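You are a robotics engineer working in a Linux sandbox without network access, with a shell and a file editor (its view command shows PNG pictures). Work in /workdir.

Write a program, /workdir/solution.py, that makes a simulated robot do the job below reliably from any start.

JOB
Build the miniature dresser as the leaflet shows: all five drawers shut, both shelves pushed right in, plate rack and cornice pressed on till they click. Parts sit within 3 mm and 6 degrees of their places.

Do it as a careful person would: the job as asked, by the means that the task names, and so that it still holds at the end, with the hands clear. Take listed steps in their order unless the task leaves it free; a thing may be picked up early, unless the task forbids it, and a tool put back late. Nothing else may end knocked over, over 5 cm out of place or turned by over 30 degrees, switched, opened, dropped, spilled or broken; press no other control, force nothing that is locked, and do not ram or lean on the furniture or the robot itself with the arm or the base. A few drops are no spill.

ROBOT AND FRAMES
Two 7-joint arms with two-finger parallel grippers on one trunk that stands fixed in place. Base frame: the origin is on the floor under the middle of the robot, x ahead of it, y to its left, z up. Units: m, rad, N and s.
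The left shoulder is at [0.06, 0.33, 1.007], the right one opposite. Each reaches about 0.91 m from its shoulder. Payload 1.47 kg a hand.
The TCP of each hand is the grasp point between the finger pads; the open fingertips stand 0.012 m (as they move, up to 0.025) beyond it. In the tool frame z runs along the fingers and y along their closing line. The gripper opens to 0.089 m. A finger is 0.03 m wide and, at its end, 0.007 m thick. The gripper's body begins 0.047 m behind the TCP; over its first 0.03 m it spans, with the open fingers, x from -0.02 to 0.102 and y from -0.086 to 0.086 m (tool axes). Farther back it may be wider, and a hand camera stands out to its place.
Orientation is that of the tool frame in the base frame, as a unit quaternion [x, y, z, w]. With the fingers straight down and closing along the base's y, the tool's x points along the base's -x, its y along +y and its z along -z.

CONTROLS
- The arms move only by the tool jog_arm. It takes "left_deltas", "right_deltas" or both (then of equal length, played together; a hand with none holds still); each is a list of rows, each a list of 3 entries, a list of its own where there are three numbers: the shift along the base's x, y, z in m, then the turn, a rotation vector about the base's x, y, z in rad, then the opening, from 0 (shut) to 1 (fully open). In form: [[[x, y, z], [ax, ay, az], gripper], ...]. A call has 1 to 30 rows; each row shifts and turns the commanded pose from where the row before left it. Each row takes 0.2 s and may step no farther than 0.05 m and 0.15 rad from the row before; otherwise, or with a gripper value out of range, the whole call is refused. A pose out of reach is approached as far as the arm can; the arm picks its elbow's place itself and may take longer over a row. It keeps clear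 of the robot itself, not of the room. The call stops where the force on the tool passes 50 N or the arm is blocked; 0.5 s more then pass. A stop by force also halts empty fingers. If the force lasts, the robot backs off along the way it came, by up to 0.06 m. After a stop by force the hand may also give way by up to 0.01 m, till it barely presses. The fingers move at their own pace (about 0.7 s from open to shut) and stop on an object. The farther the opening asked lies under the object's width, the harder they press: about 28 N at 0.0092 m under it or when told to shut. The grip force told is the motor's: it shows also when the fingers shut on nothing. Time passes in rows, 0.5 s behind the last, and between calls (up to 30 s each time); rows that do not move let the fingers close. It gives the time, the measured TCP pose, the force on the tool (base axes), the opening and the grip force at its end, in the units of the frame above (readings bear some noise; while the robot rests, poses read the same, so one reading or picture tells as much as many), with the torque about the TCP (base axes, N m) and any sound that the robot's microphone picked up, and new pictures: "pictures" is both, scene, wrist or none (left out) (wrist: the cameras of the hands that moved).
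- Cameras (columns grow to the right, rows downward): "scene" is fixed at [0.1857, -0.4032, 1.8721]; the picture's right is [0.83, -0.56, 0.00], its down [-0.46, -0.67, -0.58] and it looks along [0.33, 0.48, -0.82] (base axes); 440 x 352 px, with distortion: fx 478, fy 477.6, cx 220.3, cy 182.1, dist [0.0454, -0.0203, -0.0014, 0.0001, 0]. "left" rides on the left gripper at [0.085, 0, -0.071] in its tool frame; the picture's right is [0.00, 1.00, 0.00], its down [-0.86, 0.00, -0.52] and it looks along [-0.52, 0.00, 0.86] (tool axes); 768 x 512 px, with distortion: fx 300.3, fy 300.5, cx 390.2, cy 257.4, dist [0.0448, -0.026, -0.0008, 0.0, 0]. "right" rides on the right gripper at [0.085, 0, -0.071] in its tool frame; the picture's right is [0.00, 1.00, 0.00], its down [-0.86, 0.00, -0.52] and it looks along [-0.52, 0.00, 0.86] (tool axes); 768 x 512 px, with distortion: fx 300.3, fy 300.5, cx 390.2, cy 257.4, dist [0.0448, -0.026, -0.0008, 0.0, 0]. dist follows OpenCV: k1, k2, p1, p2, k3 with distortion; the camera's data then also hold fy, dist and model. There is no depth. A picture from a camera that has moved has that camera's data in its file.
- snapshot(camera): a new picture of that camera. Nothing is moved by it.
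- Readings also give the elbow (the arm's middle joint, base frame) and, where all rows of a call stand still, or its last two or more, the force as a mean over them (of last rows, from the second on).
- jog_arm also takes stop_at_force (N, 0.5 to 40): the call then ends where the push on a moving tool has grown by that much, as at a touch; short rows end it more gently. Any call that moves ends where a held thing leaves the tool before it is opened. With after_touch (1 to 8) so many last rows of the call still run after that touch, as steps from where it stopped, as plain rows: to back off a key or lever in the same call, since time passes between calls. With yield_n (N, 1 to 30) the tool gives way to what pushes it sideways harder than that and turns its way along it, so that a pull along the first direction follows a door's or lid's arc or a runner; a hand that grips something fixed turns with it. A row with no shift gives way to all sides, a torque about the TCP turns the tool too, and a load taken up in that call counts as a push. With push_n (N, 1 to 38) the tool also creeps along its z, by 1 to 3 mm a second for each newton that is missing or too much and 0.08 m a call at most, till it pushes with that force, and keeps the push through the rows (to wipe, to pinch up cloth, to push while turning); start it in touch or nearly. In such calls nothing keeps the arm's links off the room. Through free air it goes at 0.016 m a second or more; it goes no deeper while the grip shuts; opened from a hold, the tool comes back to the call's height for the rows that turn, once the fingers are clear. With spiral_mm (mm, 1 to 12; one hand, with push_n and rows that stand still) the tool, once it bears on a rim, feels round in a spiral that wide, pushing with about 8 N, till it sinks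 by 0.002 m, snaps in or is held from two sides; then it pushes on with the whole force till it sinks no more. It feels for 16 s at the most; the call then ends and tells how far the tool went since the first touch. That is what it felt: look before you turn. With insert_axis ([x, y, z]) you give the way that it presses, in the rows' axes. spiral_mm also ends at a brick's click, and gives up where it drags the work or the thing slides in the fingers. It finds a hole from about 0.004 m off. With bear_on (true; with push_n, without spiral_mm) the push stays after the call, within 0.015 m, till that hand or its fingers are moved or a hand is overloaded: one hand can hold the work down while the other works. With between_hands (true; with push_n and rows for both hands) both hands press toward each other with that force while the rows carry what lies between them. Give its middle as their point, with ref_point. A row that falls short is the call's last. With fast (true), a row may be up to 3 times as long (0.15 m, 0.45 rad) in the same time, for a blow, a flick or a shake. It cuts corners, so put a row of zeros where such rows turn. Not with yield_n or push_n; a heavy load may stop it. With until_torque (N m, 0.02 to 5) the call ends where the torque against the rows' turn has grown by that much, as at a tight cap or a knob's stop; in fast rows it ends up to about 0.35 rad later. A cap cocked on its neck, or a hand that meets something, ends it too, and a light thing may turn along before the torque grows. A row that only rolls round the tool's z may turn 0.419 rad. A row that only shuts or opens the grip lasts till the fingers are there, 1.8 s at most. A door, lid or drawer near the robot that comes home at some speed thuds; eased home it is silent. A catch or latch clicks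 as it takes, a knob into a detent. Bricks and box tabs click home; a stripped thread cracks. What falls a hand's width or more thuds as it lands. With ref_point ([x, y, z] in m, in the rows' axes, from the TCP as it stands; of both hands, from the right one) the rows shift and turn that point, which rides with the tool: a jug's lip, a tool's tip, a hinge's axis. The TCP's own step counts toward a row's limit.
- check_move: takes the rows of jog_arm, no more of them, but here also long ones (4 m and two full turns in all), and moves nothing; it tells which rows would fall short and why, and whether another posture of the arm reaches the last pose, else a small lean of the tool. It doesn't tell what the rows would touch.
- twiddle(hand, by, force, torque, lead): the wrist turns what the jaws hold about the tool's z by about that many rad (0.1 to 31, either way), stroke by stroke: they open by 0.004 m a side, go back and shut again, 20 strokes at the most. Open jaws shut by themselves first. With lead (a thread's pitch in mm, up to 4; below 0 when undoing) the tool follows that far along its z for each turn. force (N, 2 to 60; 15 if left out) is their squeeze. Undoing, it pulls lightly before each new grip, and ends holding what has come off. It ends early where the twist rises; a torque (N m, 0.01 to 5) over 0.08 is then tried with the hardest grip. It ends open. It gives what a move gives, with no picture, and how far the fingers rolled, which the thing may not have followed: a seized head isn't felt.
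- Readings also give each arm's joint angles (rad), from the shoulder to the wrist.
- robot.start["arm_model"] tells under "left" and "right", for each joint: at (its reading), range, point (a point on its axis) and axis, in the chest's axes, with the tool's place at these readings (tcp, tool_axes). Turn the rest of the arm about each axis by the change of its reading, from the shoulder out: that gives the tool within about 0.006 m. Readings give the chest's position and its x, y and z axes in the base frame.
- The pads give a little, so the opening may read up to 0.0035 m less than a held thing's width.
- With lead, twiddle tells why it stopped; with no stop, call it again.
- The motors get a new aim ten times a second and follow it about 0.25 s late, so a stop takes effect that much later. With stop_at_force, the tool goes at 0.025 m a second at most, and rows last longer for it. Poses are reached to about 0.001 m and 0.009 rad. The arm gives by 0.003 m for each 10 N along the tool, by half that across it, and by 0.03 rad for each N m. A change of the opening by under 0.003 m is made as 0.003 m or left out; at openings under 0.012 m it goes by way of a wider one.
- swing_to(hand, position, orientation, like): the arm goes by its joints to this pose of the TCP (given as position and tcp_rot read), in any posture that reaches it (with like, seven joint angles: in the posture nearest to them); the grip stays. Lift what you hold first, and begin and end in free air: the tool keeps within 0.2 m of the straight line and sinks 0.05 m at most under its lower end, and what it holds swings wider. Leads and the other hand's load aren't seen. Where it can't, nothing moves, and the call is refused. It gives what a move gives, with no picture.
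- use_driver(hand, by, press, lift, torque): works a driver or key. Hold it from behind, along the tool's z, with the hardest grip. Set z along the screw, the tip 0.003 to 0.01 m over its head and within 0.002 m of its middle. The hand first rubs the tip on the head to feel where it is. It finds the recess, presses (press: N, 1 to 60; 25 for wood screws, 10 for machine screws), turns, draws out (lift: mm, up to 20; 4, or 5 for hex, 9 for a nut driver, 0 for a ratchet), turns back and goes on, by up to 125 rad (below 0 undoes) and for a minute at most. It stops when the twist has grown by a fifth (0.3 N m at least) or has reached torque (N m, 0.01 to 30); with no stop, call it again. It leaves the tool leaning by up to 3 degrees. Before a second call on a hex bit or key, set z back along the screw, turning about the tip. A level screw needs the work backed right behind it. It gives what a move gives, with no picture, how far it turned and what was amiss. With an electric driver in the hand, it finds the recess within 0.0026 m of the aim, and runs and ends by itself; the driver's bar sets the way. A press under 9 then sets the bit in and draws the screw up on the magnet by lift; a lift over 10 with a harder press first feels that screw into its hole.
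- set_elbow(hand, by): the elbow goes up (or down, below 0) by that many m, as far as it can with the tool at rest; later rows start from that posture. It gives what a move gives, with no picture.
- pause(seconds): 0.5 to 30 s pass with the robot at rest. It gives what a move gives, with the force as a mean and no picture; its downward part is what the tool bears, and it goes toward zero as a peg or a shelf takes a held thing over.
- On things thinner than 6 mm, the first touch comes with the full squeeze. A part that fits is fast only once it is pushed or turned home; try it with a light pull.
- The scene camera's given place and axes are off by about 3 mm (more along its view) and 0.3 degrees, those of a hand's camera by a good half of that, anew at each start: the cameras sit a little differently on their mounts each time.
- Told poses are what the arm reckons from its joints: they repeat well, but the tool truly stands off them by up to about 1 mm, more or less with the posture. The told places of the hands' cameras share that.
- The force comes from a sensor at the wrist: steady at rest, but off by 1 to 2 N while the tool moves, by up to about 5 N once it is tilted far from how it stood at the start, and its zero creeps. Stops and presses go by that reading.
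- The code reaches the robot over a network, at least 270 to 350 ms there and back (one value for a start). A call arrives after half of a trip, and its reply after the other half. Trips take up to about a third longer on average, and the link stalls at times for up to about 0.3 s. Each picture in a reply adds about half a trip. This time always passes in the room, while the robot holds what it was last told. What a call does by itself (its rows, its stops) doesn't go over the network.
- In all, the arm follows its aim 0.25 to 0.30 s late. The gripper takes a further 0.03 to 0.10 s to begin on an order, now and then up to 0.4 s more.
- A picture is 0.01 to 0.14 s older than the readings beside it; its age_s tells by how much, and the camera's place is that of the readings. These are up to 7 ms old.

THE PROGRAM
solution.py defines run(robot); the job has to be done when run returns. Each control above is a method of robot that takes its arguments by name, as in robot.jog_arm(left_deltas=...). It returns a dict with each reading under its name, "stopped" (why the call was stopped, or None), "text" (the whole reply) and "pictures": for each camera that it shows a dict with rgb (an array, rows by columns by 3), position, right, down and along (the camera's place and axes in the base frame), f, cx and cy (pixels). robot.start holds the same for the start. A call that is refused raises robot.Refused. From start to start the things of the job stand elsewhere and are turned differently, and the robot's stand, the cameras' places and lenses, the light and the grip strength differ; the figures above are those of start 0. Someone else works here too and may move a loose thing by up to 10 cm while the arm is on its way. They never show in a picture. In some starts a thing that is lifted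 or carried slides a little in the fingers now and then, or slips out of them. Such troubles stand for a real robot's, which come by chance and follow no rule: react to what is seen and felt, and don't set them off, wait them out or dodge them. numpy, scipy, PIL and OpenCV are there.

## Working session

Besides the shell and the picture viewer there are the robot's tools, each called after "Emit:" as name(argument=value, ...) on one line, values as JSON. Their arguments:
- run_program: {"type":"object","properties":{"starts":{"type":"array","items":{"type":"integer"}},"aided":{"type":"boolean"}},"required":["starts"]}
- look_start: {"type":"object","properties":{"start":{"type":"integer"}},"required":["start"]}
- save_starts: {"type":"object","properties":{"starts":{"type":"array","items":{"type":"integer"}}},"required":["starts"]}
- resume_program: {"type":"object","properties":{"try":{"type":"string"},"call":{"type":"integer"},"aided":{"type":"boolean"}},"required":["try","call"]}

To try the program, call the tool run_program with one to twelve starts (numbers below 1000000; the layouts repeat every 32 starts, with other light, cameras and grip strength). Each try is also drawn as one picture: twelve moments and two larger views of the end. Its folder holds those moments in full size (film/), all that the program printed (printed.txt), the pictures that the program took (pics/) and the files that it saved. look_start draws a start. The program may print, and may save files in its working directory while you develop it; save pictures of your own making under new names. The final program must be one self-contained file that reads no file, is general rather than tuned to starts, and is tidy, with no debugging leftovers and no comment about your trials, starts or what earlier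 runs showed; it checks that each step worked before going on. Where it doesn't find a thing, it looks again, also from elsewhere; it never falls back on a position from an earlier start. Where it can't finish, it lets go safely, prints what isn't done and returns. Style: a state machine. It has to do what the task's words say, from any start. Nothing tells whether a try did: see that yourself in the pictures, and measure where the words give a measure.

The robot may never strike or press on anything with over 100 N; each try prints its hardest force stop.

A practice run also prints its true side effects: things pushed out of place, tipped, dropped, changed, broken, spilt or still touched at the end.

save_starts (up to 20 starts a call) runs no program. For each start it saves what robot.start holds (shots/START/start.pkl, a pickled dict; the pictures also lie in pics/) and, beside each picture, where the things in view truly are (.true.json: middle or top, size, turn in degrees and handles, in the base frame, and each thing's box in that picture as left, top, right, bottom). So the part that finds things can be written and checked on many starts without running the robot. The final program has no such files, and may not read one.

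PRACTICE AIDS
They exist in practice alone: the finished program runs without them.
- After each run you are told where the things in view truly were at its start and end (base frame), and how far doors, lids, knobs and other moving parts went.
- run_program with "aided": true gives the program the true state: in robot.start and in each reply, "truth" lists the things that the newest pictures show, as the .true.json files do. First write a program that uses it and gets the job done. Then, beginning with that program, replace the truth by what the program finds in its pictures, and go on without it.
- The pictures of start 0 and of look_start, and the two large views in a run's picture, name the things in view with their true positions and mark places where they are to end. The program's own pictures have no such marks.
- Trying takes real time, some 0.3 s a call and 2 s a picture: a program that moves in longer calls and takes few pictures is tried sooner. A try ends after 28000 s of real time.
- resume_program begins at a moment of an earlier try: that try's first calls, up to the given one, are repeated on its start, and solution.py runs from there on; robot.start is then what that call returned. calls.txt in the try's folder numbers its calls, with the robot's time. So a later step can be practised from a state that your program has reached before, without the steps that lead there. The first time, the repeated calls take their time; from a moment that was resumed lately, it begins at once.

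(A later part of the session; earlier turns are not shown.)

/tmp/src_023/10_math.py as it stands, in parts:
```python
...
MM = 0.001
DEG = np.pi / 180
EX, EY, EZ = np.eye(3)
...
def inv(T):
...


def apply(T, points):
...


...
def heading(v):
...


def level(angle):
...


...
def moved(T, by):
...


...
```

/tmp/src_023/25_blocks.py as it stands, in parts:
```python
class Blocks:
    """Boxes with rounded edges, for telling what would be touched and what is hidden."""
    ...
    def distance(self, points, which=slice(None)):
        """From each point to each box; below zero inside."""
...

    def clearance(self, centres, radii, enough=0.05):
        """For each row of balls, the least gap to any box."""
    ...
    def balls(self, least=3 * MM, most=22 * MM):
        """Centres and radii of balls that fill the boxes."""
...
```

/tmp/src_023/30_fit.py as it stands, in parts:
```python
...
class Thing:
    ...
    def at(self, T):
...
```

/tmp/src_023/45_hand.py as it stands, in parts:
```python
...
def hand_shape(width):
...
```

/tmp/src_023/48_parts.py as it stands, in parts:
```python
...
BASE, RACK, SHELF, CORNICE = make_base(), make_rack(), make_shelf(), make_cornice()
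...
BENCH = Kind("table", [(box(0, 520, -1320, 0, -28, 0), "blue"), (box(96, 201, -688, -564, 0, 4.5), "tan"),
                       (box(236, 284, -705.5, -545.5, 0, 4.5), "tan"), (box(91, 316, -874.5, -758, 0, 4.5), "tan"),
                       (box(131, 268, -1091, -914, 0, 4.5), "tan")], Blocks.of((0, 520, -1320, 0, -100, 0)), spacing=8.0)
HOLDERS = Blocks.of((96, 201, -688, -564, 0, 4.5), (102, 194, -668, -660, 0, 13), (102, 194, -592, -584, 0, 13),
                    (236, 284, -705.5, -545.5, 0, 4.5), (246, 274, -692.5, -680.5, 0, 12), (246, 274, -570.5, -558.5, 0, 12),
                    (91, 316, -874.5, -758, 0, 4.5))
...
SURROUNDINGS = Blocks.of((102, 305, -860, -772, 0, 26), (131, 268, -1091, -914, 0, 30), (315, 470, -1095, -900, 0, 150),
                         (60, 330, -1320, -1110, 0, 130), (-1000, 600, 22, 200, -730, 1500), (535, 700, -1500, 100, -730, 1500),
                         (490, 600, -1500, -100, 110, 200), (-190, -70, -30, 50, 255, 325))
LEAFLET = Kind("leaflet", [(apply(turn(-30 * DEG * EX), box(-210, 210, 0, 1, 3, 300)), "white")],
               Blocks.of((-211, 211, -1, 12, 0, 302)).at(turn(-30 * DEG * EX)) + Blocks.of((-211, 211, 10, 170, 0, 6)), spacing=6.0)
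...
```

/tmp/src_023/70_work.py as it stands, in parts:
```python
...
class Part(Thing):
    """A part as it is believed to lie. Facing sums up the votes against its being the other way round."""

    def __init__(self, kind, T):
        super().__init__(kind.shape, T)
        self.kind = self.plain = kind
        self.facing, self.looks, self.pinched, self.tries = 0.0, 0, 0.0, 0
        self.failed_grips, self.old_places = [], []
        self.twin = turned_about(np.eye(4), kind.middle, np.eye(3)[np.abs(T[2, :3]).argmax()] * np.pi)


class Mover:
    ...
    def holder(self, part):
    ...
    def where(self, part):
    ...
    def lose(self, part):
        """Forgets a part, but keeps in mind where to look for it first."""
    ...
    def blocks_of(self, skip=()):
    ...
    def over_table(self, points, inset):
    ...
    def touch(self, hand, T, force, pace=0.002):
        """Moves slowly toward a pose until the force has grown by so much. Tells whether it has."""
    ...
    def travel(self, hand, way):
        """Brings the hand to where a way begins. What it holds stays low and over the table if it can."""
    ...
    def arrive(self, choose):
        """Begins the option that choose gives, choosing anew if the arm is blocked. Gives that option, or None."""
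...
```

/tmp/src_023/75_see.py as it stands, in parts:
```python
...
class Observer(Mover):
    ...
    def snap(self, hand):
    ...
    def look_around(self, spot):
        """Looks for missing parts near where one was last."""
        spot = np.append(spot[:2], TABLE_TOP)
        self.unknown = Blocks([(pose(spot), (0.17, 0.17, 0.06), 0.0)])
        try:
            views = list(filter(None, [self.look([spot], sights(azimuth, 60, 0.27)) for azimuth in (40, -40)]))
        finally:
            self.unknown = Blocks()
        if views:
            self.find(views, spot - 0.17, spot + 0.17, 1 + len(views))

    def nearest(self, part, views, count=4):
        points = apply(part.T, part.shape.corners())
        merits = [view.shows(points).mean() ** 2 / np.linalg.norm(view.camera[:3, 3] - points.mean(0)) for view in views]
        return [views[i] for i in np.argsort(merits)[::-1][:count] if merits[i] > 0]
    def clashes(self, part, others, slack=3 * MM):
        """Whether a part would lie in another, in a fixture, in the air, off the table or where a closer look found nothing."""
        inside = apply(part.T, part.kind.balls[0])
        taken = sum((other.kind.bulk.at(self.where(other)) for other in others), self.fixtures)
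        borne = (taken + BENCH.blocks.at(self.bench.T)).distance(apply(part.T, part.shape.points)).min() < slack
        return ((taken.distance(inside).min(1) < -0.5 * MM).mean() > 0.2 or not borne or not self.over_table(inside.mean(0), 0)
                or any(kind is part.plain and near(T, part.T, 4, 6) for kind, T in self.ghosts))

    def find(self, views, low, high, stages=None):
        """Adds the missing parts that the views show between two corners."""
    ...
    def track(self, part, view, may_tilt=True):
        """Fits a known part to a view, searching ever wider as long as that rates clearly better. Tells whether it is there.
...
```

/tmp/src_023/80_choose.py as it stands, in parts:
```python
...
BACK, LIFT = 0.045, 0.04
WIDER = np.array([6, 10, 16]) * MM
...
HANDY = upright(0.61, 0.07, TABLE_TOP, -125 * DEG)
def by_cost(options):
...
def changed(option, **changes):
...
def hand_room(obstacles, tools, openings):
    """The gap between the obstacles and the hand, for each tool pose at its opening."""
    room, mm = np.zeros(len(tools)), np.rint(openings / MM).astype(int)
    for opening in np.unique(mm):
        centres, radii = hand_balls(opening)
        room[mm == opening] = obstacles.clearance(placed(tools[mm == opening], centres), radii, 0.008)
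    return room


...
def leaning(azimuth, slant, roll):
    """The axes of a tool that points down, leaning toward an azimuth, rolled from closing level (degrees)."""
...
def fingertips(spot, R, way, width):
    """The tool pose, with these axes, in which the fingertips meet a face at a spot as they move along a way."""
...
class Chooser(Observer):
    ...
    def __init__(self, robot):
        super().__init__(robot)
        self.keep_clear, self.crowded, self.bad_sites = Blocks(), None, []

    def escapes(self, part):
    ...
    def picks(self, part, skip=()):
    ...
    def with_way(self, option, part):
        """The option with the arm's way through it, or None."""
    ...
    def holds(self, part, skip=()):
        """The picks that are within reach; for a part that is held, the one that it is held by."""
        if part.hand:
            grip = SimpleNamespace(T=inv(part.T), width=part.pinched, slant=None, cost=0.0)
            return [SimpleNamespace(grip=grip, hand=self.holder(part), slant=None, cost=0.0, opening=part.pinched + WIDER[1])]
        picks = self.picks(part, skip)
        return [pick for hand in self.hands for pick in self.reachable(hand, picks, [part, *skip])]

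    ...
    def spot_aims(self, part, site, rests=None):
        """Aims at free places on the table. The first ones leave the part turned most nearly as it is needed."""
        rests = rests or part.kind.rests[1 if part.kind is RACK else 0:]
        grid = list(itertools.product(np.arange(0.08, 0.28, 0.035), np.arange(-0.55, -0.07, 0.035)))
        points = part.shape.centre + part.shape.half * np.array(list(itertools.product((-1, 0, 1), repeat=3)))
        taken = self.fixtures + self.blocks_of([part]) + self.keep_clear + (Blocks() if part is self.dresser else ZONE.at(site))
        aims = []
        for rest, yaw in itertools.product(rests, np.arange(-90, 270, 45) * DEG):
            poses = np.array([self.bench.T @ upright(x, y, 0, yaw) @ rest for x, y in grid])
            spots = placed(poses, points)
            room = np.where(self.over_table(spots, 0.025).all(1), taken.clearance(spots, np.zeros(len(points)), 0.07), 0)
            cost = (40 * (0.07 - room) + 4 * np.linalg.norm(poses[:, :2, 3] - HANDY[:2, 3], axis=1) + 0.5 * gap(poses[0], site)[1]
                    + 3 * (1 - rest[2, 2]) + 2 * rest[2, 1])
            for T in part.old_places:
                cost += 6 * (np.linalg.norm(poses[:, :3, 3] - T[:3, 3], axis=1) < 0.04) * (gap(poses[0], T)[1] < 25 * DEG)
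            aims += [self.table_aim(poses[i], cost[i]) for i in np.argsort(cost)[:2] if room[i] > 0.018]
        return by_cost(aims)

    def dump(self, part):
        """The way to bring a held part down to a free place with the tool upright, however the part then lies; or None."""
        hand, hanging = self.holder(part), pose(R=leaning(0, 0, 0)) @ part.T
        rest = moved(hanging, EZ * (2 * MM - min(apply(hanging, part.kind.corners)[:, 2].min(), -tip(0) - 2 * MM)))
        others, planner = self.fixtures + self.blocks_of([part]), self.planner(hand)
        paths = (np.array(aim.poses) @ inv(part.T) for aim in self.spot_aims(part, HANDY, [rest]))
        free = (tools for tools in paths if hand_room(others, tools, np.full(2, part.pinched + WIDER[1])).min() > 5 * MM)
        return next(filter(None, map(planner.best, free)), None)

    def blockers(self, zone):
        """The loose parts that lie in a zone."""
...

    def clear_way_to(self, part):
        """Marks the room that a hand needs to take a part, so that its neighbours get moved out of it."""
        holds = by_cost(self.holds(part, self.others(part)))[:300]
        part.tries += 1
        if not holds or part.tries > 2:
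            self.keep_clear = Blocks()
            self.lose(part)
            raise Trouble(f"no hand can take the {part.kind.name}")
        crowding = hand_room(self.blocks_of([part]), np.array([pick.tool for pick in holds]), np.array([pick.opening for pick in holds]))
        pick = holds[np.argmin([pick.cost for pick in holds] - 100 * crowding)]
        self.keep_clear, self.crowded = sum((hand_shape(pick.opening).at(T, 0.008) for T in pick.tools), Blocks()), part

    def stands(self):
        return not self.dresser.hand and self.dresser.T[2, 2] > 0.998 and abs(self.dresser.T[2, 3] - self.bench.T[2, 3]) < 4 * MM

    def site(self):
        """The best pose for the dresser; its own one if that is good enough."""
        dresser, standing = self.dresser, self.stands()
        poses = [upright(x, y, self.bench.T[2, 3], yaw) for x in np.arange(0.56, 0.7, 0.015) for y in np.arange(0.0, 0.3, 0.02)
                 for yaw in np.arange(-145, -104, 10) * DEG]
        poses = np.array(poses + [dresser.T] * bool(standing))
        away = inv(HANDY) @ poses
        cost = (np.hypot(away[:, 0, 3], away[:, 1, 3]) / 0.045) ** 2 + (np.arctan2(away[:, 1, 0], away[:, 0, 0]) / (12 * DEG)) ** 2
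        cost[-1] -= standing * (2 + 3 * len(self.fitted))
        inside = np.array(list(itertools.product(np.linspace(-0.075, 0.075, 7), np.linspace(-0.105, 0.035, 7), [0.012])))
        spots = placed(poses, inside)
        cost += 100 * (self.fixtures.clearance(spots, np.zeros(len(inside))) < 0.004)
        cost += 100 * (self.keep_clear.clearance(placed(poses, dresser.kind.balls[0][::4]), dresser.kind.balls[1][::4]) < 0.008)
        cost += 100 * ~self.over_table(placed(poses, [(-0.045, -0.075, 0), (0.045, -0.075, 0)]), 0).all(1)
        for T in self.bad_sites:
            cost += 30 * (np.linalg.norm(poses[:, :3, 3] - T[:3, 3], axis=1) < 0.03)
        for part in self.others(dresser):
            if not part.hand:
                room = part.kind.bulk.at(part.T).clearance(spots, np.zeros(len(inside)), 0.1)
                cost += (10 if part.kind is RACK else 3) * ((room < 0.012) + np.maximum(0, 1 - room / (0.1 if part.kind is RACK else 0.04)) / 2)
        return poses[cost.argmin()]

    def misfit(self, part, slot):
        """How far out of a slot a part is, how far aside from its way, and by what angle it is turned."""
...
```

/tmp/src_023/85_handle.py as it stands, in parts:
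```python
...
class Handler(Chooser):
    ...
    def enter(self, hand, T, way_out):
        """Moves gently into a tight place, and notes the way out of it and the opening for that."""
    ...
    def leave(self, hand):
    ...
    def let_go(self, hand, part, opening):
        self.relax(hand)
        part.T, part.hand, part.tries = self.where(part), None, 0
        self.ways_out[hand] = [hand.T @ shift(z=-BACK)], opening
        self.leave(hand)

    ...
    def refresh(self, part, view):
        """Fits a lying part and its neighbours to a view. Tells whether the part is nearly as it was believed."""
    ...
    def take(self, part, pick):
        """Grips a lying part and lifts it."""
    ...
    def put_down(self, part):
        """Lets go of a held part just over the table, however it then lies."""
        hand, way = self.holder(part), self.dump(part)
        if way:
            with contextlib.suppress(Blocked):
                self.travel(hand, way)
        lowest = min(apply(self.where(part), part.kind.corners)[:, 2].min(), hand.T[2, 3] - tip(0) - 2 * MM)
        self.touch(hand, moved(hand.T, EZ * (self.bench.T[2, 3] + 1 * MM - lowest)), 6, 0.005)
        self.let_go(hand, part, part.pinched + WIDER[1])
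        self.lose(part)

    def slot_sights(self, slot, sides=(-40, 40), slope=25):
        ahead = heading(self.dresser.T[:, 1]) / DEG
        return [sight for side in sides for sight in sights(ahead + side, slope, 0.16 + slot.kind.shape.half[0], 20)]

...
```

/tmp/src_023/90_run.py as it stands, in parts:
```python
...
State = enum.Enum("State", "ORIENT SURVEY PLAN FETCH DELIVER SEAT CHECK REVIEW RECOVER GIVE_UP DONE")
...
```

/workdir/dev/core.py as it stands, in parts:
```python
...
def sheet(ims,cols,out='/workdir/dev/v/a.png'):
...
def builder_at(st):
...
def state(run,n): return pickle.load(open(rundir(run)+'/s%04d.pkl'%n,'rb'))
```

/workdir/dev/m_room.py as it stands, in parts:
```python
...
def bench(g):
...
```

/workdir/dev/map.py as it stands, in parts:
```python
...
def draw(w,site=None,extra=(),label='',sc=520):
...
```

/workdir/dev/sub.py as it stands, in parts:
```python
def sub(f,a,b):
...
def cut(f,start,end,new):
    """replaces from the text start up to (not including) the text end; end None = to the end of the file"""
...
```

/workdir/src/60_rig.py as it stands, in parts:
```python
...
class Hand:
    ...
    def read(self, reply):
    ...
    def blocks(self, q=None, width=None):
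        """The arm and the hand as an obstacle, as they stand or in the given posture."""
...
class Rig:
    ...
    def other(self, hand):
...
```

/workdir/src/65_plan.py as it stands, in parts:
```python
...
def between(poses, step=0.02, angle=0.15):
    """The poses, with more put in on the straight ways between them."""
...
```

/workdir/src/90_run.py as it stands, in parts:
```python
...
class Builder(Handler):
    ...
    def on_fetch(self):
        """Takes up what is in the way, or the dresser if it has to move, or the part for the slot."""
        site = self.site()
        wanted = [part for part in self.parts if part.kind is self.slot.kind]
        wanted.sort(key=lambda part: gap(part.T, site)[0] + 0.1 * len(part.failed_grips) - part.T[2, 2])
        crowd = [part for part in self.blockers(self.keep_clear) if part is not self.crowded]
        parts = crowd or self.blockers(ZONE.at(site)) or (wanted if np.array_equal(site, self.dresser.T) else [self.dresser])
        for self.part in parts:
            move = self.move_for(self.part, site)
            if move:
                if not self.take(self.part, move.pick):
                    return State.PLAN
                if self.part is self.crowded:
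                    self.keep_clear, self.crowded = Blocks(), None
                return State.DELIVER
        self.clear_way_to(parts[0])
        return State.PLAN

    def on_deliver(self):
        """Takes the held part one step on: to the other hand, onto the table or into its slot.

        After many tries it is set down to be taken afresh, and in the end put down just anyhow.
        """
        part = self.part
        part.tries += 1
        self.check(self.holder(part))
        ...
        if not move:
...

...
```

View /workdir/dev/v/a.png

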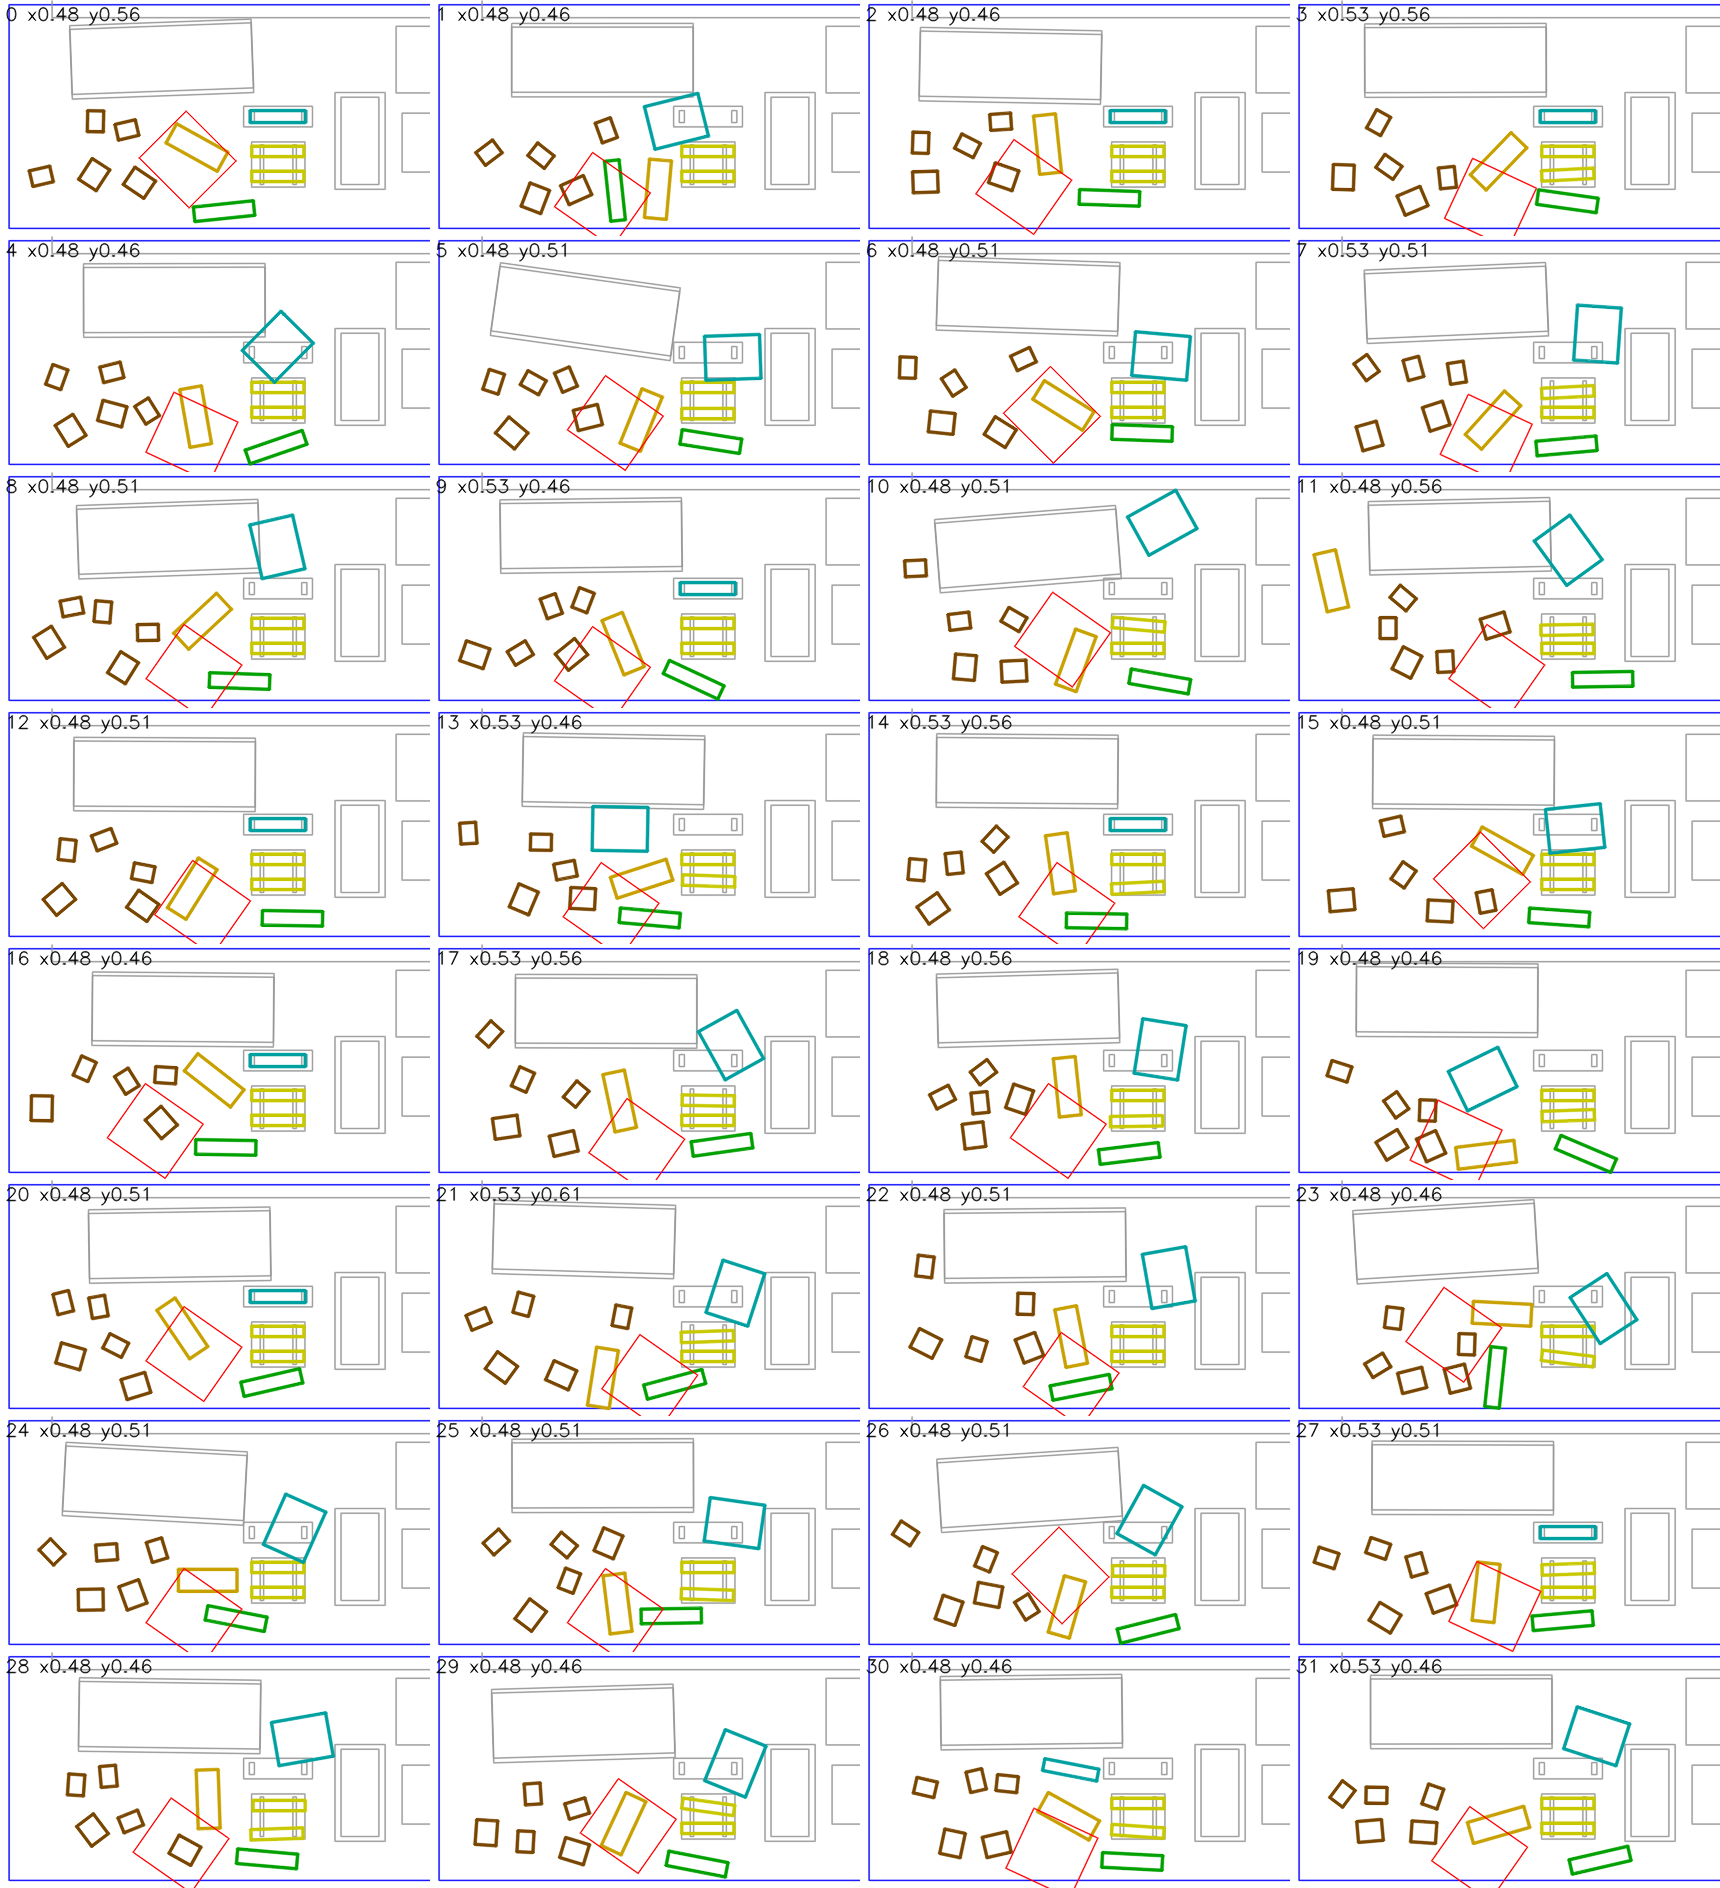

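```bash
cd /workdir; grep -n "TROUBLE\|LOSE\|found\|move " runs/023_start15/log.txt | sed -n '28,60p' | cut -c1-210; cat > /tmp/e.py <<'E'
exec(open('/workdir/dev/map.py').read().split("if __name__=='__main__':\n    ims")[0])
w=builder_at(state('23/15',457)); sheet([draw(w,w.site(),sc=1100)],1)
for p in w.parts: print(p.kind.name,(inv(w.bench.T)@p.T)[:3].round(3).tolist())
E
python3 /tmp/e.py
```

```text
263:  TROUBLE the robot refused a move (it found no way there; nothing moved) call 342 v 73
268:    move shelf r c1.0 pick - g[-11.  12.  23.] o34 -> l 2,11,1.57,3.14 g[ 31. -19.   6.] at [ 0.58 -0.15  0.88] slot left 0 o27
269:  TROUBLE the robot refused a move (it found no way there; nothing moved) call 343 v 73
274:    move shelf r c1.2 pick - g[-11.  12.  23.] o34 -> l 2,11,1.57,3.14 g[ 31. -19.   6.] at [ 0.58 -0.15  0.88] slot left 0 o27
275:  TROUBLE the robot refused a move (it found no way there; nothing moved) call 346 v 73
280:    move shelf NONE
282:    LOSE shelf (0.818 -0.175 0.777 y21 t48) v 73
286:    found [('shelf', '(0.831 -0.164 0.735 y16 t0)', 360)]
289:    move shelf r c1.6 pick 1,24,4.71,3.14 g[-11.  12.  22.] o40 -> l 2,11,1.57,3.14 g[ 31. -19.   6.] at [ 0.58 -0.15  0.88] slot left 0 o27
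295:    move shelf r c1.2 pick - g[-11.  12.  23.] o34 -> l 2,11,1.57,3.14 g[ 31. -19.   6.] at [ 0.58 -0.15  0.88] slot left 0 o27
297:    LOSE shelf (0.579 -0.094 0.795 y-140 t15) v 77
298:  TROUBLE the shelf has slipped out of the right hand call 367 v 77
303:    found [('shelf', '(0.562 -0.116 0.738 y-88 t157)', 74)]
306:    move shelf r c6.4 pick 1,3,4.97,3.14 g[-39.   2.  32.] o9 -> l 2,11,1.57,3.14 g[ 21. -19.   6.] at [ 0.59 -0.14  0.91] slot left 0 o27
311:    move shelf r c0.9 pick - g[-38.   2.  30.] o13 -> l 2,11,1.57,3.14 g[ 21. -19.   6.] at [ 0.59 -0.14  0.9 ] slot left 0 o27
318:    move shelf l c0.1 pick - g[ 21. -19.   6.] o21 slot left 0 o27
350:    move shelf NONE
353:    move cornice l c2.6 pick 1,34,4.71,0 g[-44.  -3.  31.] o50 table (0.597 0.274 0.735 y-135 t0) o50
362:    move cornice l c1.3 pick 1,34,4.71,0 g[ 0. -3. 28.] o50 table (0.597 0.274 0.735 y-135 t0) o50
370:    move cornice l c1.0 pick - g[ 0. -3. 26.] o44 table (0.597 0.274 0.735 y-135 t0) o50
378:    move shelf NONE
379:    LOSE shelf (0.567 -0.083 0.739 y-85 t158) v 99
380:  TROUBLE no hand can take the shelf call 457 v 99
385:    found [('shelf', '(0.556 -0.085 0.733 y93 t161)', 10)]
388:    move shelf NONE
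389:    LOSE shelf (0.542 -0.085 0.734 y93 t161) v 101
390:  TROUBLE no hand can take the shelf call 465 v 101
395:    found [('shelf', '(0.555 -0.085 0.735 y93 t160)', 10)]
398:    move shelf r c5.4 pick 1,24,1.31,0 g[-50.  12. -21.] o30 -> l 2,11,1.57,3.14 g[ -0. -19.   6.] at [0.6  0.17 0.83] slot left 6 o21
403:    move shelf NONE
404:    LOSE shelf (0.565 -0.082 0.745 y-87 t156) v 104
405:  TROUBLE no hand can take the shelf call 474 v 104
410:    found [('shelf', '(0.554 -0.085 0.737 y-88 t155)', 2)]
cornice [[-0.708, 0.707, -0.0, 0.118], [-0.707, -0.708, -0.0, -0.237], [-0.0, 0.0, 1.0, 0.006]]
base [[-0.709, 0.705, 0.001, 0.168], [-0.705, -0.709, 0.006, -0.463], [0.005, 0.003, 1.0, 0.001]]
```

View /workdir/dev/v/a.png

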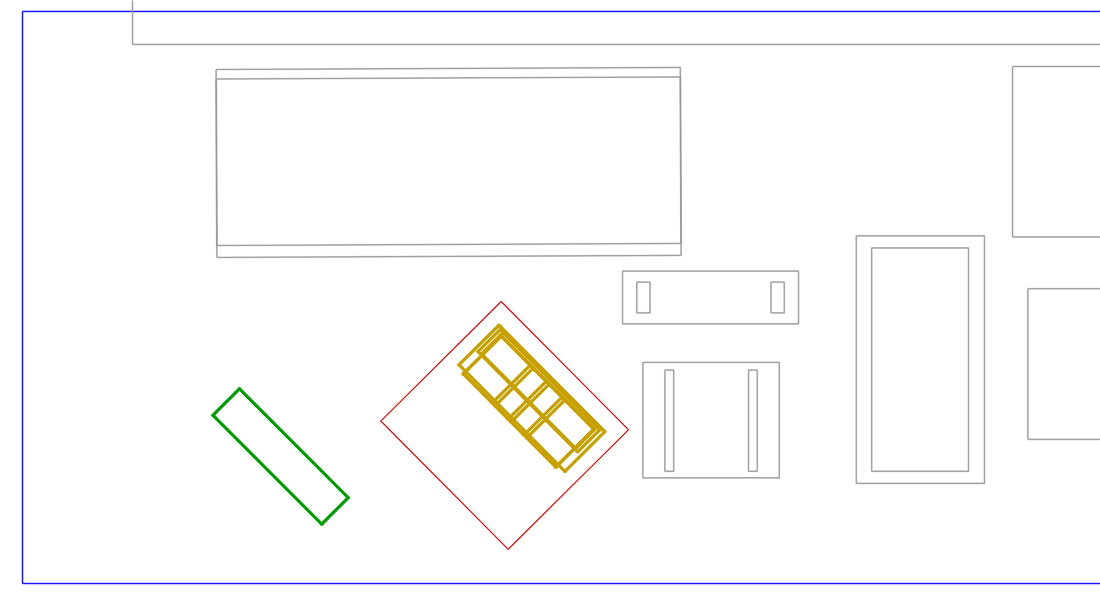

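```bash
cd /workdir; cat src/10_math.py | sed -n 1,113p; sed -n 1,60p src/30_fit.py; cat dev/t_find.py; grep -n "TROUBLE\|LOSE\|found" runs/023_start19/log.txt | sed -n '8,30p' | cut -c1-200
```

```text
import collections
import contextlib
import copy
import enum
import functools
import itertools
from types import SimpleNamespace

import cv2
import numpy as np
from scipy.spatial import ConvexHull, cKDTree
from scipy.spatial.transform import Rotation

MM = 0.001
DEG = np.pi / 180
EX, EY, EZ = np.eye(3)


# ---------------------------------------------------------------- poses (4 x 4)

def unit(v):
    v = np.asarray(v, float)
    return v / np.linalg.norm(v)


def pose(p=(0, 0, 0), R=None):
    T = np.eye(4)
    T[:3, 3] = p
    if R is not None:
        T[:3, :3] = R
    return T


def shift(x=0.0, y=0.0, z=0.0):
    return pose((x, y, z))


def turn(vector):
    return pose(R=cv2.Rodrigues(np.asarray(vector, float))[0])


def inv(T):
    return pose(-T[:3, :3].T @ T[:3, 3], T[:3, :3].T)


def apply(T, points):
    return np.asarray(points) @ T[:3, :3].T + T[:3, 3]


def rotvec(R):
    return Rotation.from_matrix(R[:3, :3]).as_rotvec()


def upright(x, y, z, yaw):
    return shift(x, y, z) @ turn(EZ * yaw)


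def heading(v):
    return np.arctan2(v[1], v[0])


def level(angle):
    return np.array([np.cos(angle), np.sin(angle), 0.0])


def wrap(angle):
    return (angle + np.pi) % (2 * np.pi) - np.pi


def axes(z, y):
    """The rotation with this z axis whose y axis is nearest to the given one."""
    z = unit(z)
    y = unit(np.asarray(y, float) - z * np.dot(y, z))
    return np.column_stack([np.cross(y, z), y, z])


def moved(T, by):
    return pose(by) @ T


def turned_about(T, point, vector):
    return pose(point) @ turn(vector) @ pose(-np.asarray(point)) @ T


def gap(A, B):
    """The distance and the angle between two poses."""
    return np.linalg.norm(A[:3, 3] - B[:3, 3]), np.linalg.norm(rotvec(A[:3, :3] @ B[:3, :3].T))


def near(A, B, mm, degrees):
    distance, angle = gap(A, B)
    return distance < mm * MM and angle < degrees * DEG


def blend(A, B, s):
    R = turn(rotvec(B[:3, :3] @ A[:3, :3].T) * s)[:3, :3] @ A[:3, :3]
    return pose(A[:3, 3] + s * (B[:3, 3] - A[:3, 3]), R)


def nudge(T, step):
    """T shifted and turned in its own axes by the six numbers of step."""
    return T @ pose(step[:3], turn(step[3:])[:3, :3])


def offset(A, B):
    """The step with which nudge takes A to B."""
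    D = inv(A) @ B
    return np.concatenate([D[:3, 3], rotvec(D)])


def placed(poses, points):
    """The points at each of the poses."""
    return points @ poses[:, :3, :3].transpose(0, 2, 1) + poses[:, None, :3, 3]


# ---------------------------------------------------------------- fitting shapes to pictures

class View:
    """A picture with its camera, and with the hands as they stood when it was taken."""

    def __init__(self, picture, camera, tools=None, screens=Blocks()):
        self.image = cv2.GaussianBlur(np.asarray(picture["rgb"], np.float32), (0, 0), 0.6)
        self.focus = np.array([picture["f"], picture.get("fy", picture["f"])])
        self.centre = np.array([picture["cx"], picture["cy"]])
        self.dist = picture.get("dist", np.zeros(5))
        self.camera, self.tools, self.screens, self.table = camera, tools, screens, None
        steps = np.linalg.norm(self.image[::4, 1:] - self.image[::4, :-1], axis=2)
        self.grain = max(1.0, float(np.median(steps)))
        self.white = np.percentile(self.image[::2, ::2], 99.9, axis=(0, 1))

    def pixels(self, q):
        """Where points in the camera's frame fall in the picture."""
        depth = np.maximum(q[..., 2], 1e-6)
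        x, y = q[..., 0] / depth, q[..., 1] / depth
        k1, k2, p1, p2, k3 = self.dist
        r2 = x * x + y * y
        near = np.minimum(r2, 2.2)
        swell = 1 + near * (k1 + near * (k2 + near * k3))
        return np.stack([x * swell + 2 * p1 * x * y + p2 * (near + 2 * x * x),
                         y * swell + p1 * (near + 2 * y * y) + 2 * p2 * x * y], -1) * self.focus + self.centre

    def inside(self, q, border=4):
        uv = self.pixels(q)
        size = np.array(self.image.shape[1::-1])
        return ((q[..., 2] > 0.02) & (np.hypot(q[..., 0], q[..., 1]) < 1.4 * q[..., 2])
                & (uv > border).all(-1) & (uv < size - 1 - border).all(-1))

    def shows(self, points, things=()):
        """Which points of the room are in the picture, and hidden by no hand and no given thing."""
        seen = self.inside(apply(inv(self.camera), points))
        for thing in things:
            if seen.any():
                back = inv(thing.pose_in(self))
                seen[seen] = ~thing.shape.hides(apply(back, self.camera[:3, 3]), apply(back, points[seen]))
        seen[seen] = ~self.screens.hides(self.camera[:3, 3], points[seen])
        return seen

    def sample(self, uv):
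        uv = np.atleast_3d(uv).astype(np.float32) if uv.ndim == 3 else uv[None].astype(np.float32)
        return cv2.remap(self.image, uv[..., 0], uv[..., 1], cv2.INTER_CUBIC, borderMode=cv2.BORDER_REPLICATE)

    def colours(self, points):
        if not len(points):
            return np.zeros((0, 3))
        return np.maximum(self.sample(self.pixels(apply(inv(self.camera), points)))[0], 1)


class Thing:
    """A shape and its pose: in the room, or in the tool's frame while a hand holds it."""

    def __init__(self, shape, T):
        self.shape, self.T, self.hand = shape, T, None

exec(open('/workdir/dev/vw.py').read().split("if __name__")[0])
exec(open('/workdir/dev/sv.py').read().split("if __name__")[0].split('\n',1)[1])
exec(open('/workdir/dev/mock.py').read().split("exec(open('/workdir/dev/core.py').read())")[1].split("if __name__")[0])
for a in sys.argv[1:]:
    n=a.split('/')[-1]; r=Fake(n); w=Observer(r); t=time.time()
    if '/' in a:
        st=None; views=[]
        for k in range(1,12):
            v,parts,st=load_view(a,k)
            if parts and views and len(views)>=7: break
            views.append(v)
            if parts: break
        views=views[-7:]; truth=truth_of(int(n)%32); w.furnish(st['bench'],st['leaflet'])
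    else:
        views,truth,bT=load_survey(n); w.find_table(r.start['pictures'])
        tints=[table_tint(v,bT) for v in views]
        for i,v in enumerate(views): v.table=np.median([x for x in (tints[:4] if i<4 else tints[4:]) if x is not None],0)
        refine([w.bench], views, [spread((5, 5, 0.5), (0, 0, 0.4))], wobble=1 * MM, reaches=(8, 5, 3, 2))
        search(w.leaflet, views, spread((45, 35, 0), (0, 0, 7)), (), 6000); refine([w.leaflet], views, [spread((5, 5, 0), (0, 0, 1))], wobble=1 * MM)
        w.furnish(w.bench.T,w.leaflet.T)
    w.find(views,*apply(w.bench.T,WORK_AREA)); o=[]
    for p in sorted(w.parts,key=lambda p:p.kind.name):
        tt=[x for x in truth if KN.get(x['name']) is p.kind]; c=apply(p.T,p.shape.centre); x=min(tt,key=lambda x:np.linalg.norm(c-x['centre']))
        d,ang=gap(p.T@pose(p.shape.centre),true_pose(x)@pose(p.shape.centre)); bad=d>0.004 or ang>5*DEG
        if bad or p.kind is CORNICE or p.facing<120: o.append('%s%s %.0f,%.0f r%.2f f%d'%('!'*int(bad),p.kind.name[:2],d*1000,ang/DEG,rating(p,w.nearest(p,views),w.others(p)),p.facing))
    print(a,'%.0fs'%(time.time()-t),len(w.parts),' | '.join(o),flush=True)
107:    found [('base', '(0.524 0.121 0.755 y-137 t87)', 360)]
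135:  TROUBLE the robot refused a move (it found no way there; nothing moved) call 159 v 40
141:  TROUBLE the robot refused a move (it found no way there; nothing moved) call 159 v 40
147:  TROUBLE the robot refused a move (it found no way there; nothing moved) call 159 v 40
153:  TROUBLE the robot refused a move (it found no way there; nothing moved) call 160 v 40
159:  TROUBLE the robot refused a move (it found no way there; nothing moved) call 161 v 40
165:  TROUBLE the robot refused a move (it found no way there; nothing moved) call 162 v 40
171:  TROUBLE the robot refused a move (it found no way there; nothing moved) call 163 v 40
176:  TROUBLE the robot refused a move (it found no way there; nothing moved) call 164 v 40
180:    LOSE wide drawer (0.640 0.203 0.780 y-82 t30) v 40
183:    found []
187:    found [('wide drawer', '(0.607 -0.385 0.763 y-176 t132)', 16)]
197:    LOSE wide drawer (0.517 0.179 0.767 y-125 t0) v 51
198:  TROUBLE the wide drawer has slipped out of the left hand call 201 v 51
203:    found [('wide drawer', '(0.544 0.224 0.744 y-116 t0)', 260)]
275:    LOSE wide drawer (0.601 -0.408 0.759 y-180 t133) v 71
276:  TROUBLE the wide drawer isn't where it was call 281 v 71
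280:    found []
284:    found [('wide drawer', '(0.599 -0.384 0.763 y178 t134)', 15)]
291:    LOSE wide drawer (0.598 -0.401 0.756 y180 t135) v 82
292:  TROUBLE the wide drawer isn't where it was call 311 v 82
296:    found []
300:    found [('wide drawer', '(0.606 -0.383 0.768 y-176 t132)', 9)]
```

```bash
cd /workdir; cat > /tmp/e.py <<'E'
exec(open('/workdir/dev/sub.py').read())
# parts
sub('src/70_work.py','''    """A part as it is believed to lie. Facing sums up the votes against its being the other way round."""''',
'''    """A part as it is believed to lie. Facing sums up the votes against its being the other way round.

    Burden is what it costs to put it aside. Needs is the room that has to be cleared before a hand can take it.
    """''')
sub('src/70_work.py','''        self.failed_grips, self.old_places = [], []
''','''        self.failed_grips, self.old_places = [], []
        self.burden, self.needs = 10 if kind is RACK else 3, Blocks()
''')
sub('src/80_choose.py','''        self.keep_clear, self.crowded, self.bad_sites = Blocks(), None, []
''','''        self.last_site, self.bad_sites = HANDY, []

    @property
    def keep_clear(self):
        return sum((part.needs for part in self.parts), Blocks())
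''')
sub('src/80_choose.py','''        grid = list(itertools.product(np.arange(0.08, 0.28, 0.035), np.arange(-0.55, -0.07, 0.035)))
''','''        grid = np.array(list(itertools.product(np.arange(0.046, 0.29, 0.034), np.arange(-0.83, -0.07, 0.035))))
''')
sub('src/80_choose.py','''self.over_table(spots, 0.025).all(1)''','''self.over_table(spots, 0.02).all(1)''')
sub('src/80_choose.py','''                    + 3 * (1 - rest[2, 2]) + 2 * rest[2, 1])''','''                    + 3 * (1 - rest[2, 2]) + 2 * rest[2, 1] + 1.2 * ~self.over_table(spots, 0.045).all(1) + 100 * (room < 0.012))''')
sub('src/80_choose.py','''for i in np.argsort(cost)[:2] if room[i] > 0.018]''','''for i in np.argsort(cost)[:3] if cost[i] < 100]''')
cut('src/80_choose.py','''    def clear_way_to(self, part):''','''    def stands(self):''','''    def clear_way_to(self, part):
        """Marks the room that a hand needs to take a part, so that its neighbours get moved out of it. Tells whether that may help."""
        holds = by_cost(self.holds(part, self.others(part)))[:300]
        part.tries, part.burden = part.tries + 1, 3 * part.burden
        if not holds or part.tries > 3:
            return False
        crowding = hand_room(self.blocks_of([part]), np.array([pick.tool for pick in holds]), np.array([pick.opening for pick in holds]))
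        pick = holds[np.argmin([pick.cost for pick in holds] - 100 * crowding)]
        part.needs = sum((hand_shape(pick.opening).at(T, 0.008) for T in pick.tools), Blocks())
        return True

    def shove(self, part):
        """The best way to push a lying part with the shut fingertips to where it has more room; or None."""
        others, weight = self.fixtures + self.blocks_of([part]), apply(part.T, part.kind.weight_point)
        centres, radii = apply(part.T, part.kind.balls[0]) + EZ * MM, part.kind.balls[1]
        points, shoves = apply(part.T, part.shape.points), []
        for far, azimuth in itertools.product((0.025, 0.05, 0.08), heading(part.T[:, 0]) / DEG + np.arange(0, 360, 30)):
            way = level(azimuth * DEG)
            room = others.clearance(centres + np.linspace(0, far * way, 7)[:, None], radii)
            if room.min() < min(3 * MM, room[0] - 1.5 * MM) or not self.over_table(weight + far * way, 0.04):
                continue
            faced = points[np.abs((points - weight) @ np.cross(EZ, way)) < 0.016]
            rear = weight + way * ((faced - weight) @ way).min()
            options = []
            for height, slant, roll in itertools.product((2.5, 7.5), (0, 20, 40), (0, 90, 180, 270)):
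                T = fingertips((*rear[:2], max(faced[:, 2].min(), self.bench.T[2, 3]) + height * MM), leaning(azimuth, slant, roll), way, 0.0)
                tools = [moved(T, way * ahead + EZ * up) for ahead, up in ((-0.008, LIFT), (-0.008, 0), (far, 0), (far - 0.008, 0), (far - 0.008, LIFT))]
                fits = hand_room(self.room + self.blocks_of(), np.array(tools[:2]), np.zeros(2)).min() > 1 * MM
                if fits and hand_room(self.room + self.blocks_of([part]), between(tools[1:], 0.01), np.zeros(1)).min() > 1 * MM:
                    options.append(SimpleNamespace(tools=tools, opening=0.0, cost=height / 5 + slant / 40 + 0.5 * (roll % 180 == 0)))
            if options:
                after = part.at(moved(part.T, far * way))
                cost = 20 * far - 40 * room[-1] + 5 * (not self.picks(after, [part])) + 3 * self.shoves.count(round(azimuth % 360 / 45))
                shoves += [changed(option, hand=hand, azimuth=azimuth, cost=option.cost + cost) for option in options for hand in self.hands]
        found = filter(None, (self.with_way(shove, part) for shove in by_cost(shoves)[:100]))
        return min(itertools.islice(found, 8), key=lambda shove: shove.cost, default=None)

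''')
sub('src/80_choose.py','''        self.last_site, self.bad_sites = HANDY, []
''','''        self.last_site, self.bad_sites, self.shoves = HANDY, [], []
''')
sub('src/80_choose.py','''    room, mm = np.zeros(len(tools)), np.rint(openings / MM).astype(int)
''','''    room, mm = np.zeros(len(tools)), np.rint(np.broadcast_to(openings, len(tools)) / MM).astype(int)
''')
sub('src/80_choose.py','''np.array(tools[:2]), np.zeros(2))''','''np.array(tools[:2]), 0.0)''')
sub('src/80_choose.py','''between(tools[1:], 0.01), np.zeros(1))''','''between(tools[1:], 0.01), 0.0)''')
sub('src/80_choose.py','''np.full(2, part.pinched + WIDER[1])''','''part.pinched + WIDER[1]''')
sub('src/80_choose.py','''        """The best pose for the dresser; its own one if that is good enough."""''','''        """The best pose for the dresser; its own one or the one chosen last if that is good enough."""''')
sub('src/80_choose.py','''        cost[-1] -= standing * (2 + 3 * len(self.fitted))
''','''        cost[-1] -= standing * (2 + 3 * len(self.fitted))
        cost -= 1.5 * (np.abs(poses - self.last_site).max((1, 2)) < 0.01)
''')
sub('src/80_choose.py','''cost += (10 if part.kind is RACK else 3) * ((room < 0.012) + np.maximum(0, 1 - room / (0.1 if part.kind is RACK else 0.04)) / 2)
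        return poses[cost.argmin()]''','''cost += part.burden * ((room < 0.012) + np.maximum(0, 1 - room / (0.1 if part.kind is RACK else 0.04)) / 2)
        self.last_site = poses[cost.argmin()]
        return self.last_site''')
# handling
sub('src/85_handle.py','''        part.T, part.hand, part.tries = self.where(part), None, 0
''','''        part.T, part.hand, part.tries, part.needs = self.where(part), None, 0, Blocks()
''')
sub('src/85_handle.py','''        hand, way = self.holder(part), self.dump(part)
        if way:
            with contextlib.suppress(Blocked):
                self.travel(hand, way)
''','''        hand = self.holder(part)
        for _ in range(4):
            way = self.dump(part)
            with contextlib.suppress(Blocked):
                if way:
                    self.travel(hand, way)
                break
''')
sub('src/85_handle.py','''    def slot_sights(self''','''    def dislodge(self, part):
        """Shoves a part that no hand can take to where one may, and has it looked for anew."""
        believed, shove = part.T, self.arrive(lambda: self.shove(part))
        if shove and self.refresh(part, self.snap(shove.hand)):
            hover, start, end, _, _ = (moved(T, (part.T - believed)[:3, 3] * (1, 1, 0)) for T in shove.tools)
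            self.shoves.append(round(shove.azimuth % 360 / 45))
            self.enter(shove.hand, start, [hover])
            self.touch(shove.hand, end, 7, 0.004)
            self.ways_out[shove.hand] = [moved(shove.hand.T, (T - shove.tools[2])[:3, 3]) for T in shove.tools[3:]], 0.0
            self.leave(shove.hand)
        self.lose(part)

    def slot_sights(self''')
# states
sub('src/90_run.py','''        crowd = [part for part in self.blockers(self.keep_clear) if part is not self.crowded]
''','''        crowd = list(dict.fromkeys(part for needy in self.parts for part in self.blockers(needy.needs) if part is not needy))
''')
cut('src/90_run.py','''                if not self.take(self.part, move.pick):''','''    def on_deliver''','''                return State.DELIVER if self.take(self.part, move.pick) else State.PLAN
        if not self.clear_way_to(parts[0]):
            self.dislodge(parts[0])
        return State.PLAN

''')
# seeing
sub('src/75_see.py','''        taken = sum((other.kind.bulk.at(self.where(other)) for other in others), self.fixtures)
        borne = (taken + BENCH.blocks.at(self.bench.T)).distance(apply(part.T, part.shape.points)).min() < slack
''','''        loose = sum((other.kind.bulk.at(self.where(other)) for other in others), LEAFLET.blocks.at(self.leaflet.T))
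        taken = loose + (HOLDERS + SURROUNDINGS).at(self.bench.T)
        borne = (loose + (HOLDERS + BENCH.blocks).at(self.bench.T)).distance(apply(part.T, part.shape.points)).min() < slack
''')
sub('src/75_see.py','''        """Looks for missing parts near where one was last."""''','''        """Looks for missing parts near where one was last; also for those that it may have knocked aside."""''')
sub('src/75_see.py','''        if views:
            self.find(views, spot - 0.17''','''        if views:
            for part in self.others(self.dresser):
                beside = not part.hand and part.kind.bulk.at(part.T).distance(spot[None]).min() < 0.06
                if beside and not any(self.track(part, view) for view in self.nearest(part, views)):
                    self.parts.remove(part)
            self.find(views, spot - 0.17''')
E
python3 /tmp/e.py; sed -n 60,75p src/30_fit.py; grep -n "keep_clear\|crowded" src/*.py dev/trace.py dev/sim.py; sed -n 178,188p runs/023_start19/log.txt | cut -c1-150
```

```text
    def pose_in(self, view):
        return view.tools[self.hand] @ self.T if self.hand else self.T

    def at(self, T):
        other = copy.copy(self)
        other.T = T
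        return other


class Trace:
    """The edge points of one thing that one view should show."""

    def __init__(self, thing, view, others=(), limit=700):
        self.thing, self.view = thing, view
        shape = thing.shape
src/30_fit.py:82:        crowded = (apart > 0.4) & (apart < 2.6) & (np.abs((self.normal[a] * self.normal[b]).sum(1)) > 0.95)
src/30_fit.py:83:        self.weight[np.union1d(a[crowded], b[crowded])] *= 0.25
src/80_choose.py:139:    def keep_clear(self):
src/80_choose.py:294:        taken = self.fixtures + self.blocks_of([part]) + self.keep_clear + (Blocks() if part is self.dresser else ZONE.at(site))
src/80_choose.py:374:        cost += 100 * (self.keep_clear.clearance(placed(poses, dresser.kind.balls[0][::4]), dresser.kind.balls[1][::4]) < 0.008)
    call 166 jog_arm STOP  [] {} [([0.2, -0.2, 1.2], 57.5), ([-0.3, 0.1, -0.2], 66.7)]
    touch 6 True moved 194.3 short 46.1 [ 0.2 -0.2  1.2]
    LOSE wide drawer (0.640 0.203 0.780 y-82 t30) v 40
PLAN left wide drawer call 168 t=469.6 cpu 171
SURVEY left wide drawer call 168 t=469.6 cpu 171
    found []
PLAN left wide drawer call 173 t=None cpu 181
SURVEY left wide drawer call 173 t=None cpu 181
    facing wide drawer 0 -> 16 
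    found [('wide drawer', '(0.607 -0.385 0.763 y-176 t132)', 16)]
PLAN left wide drawer call 190 t=None cpu 227
```

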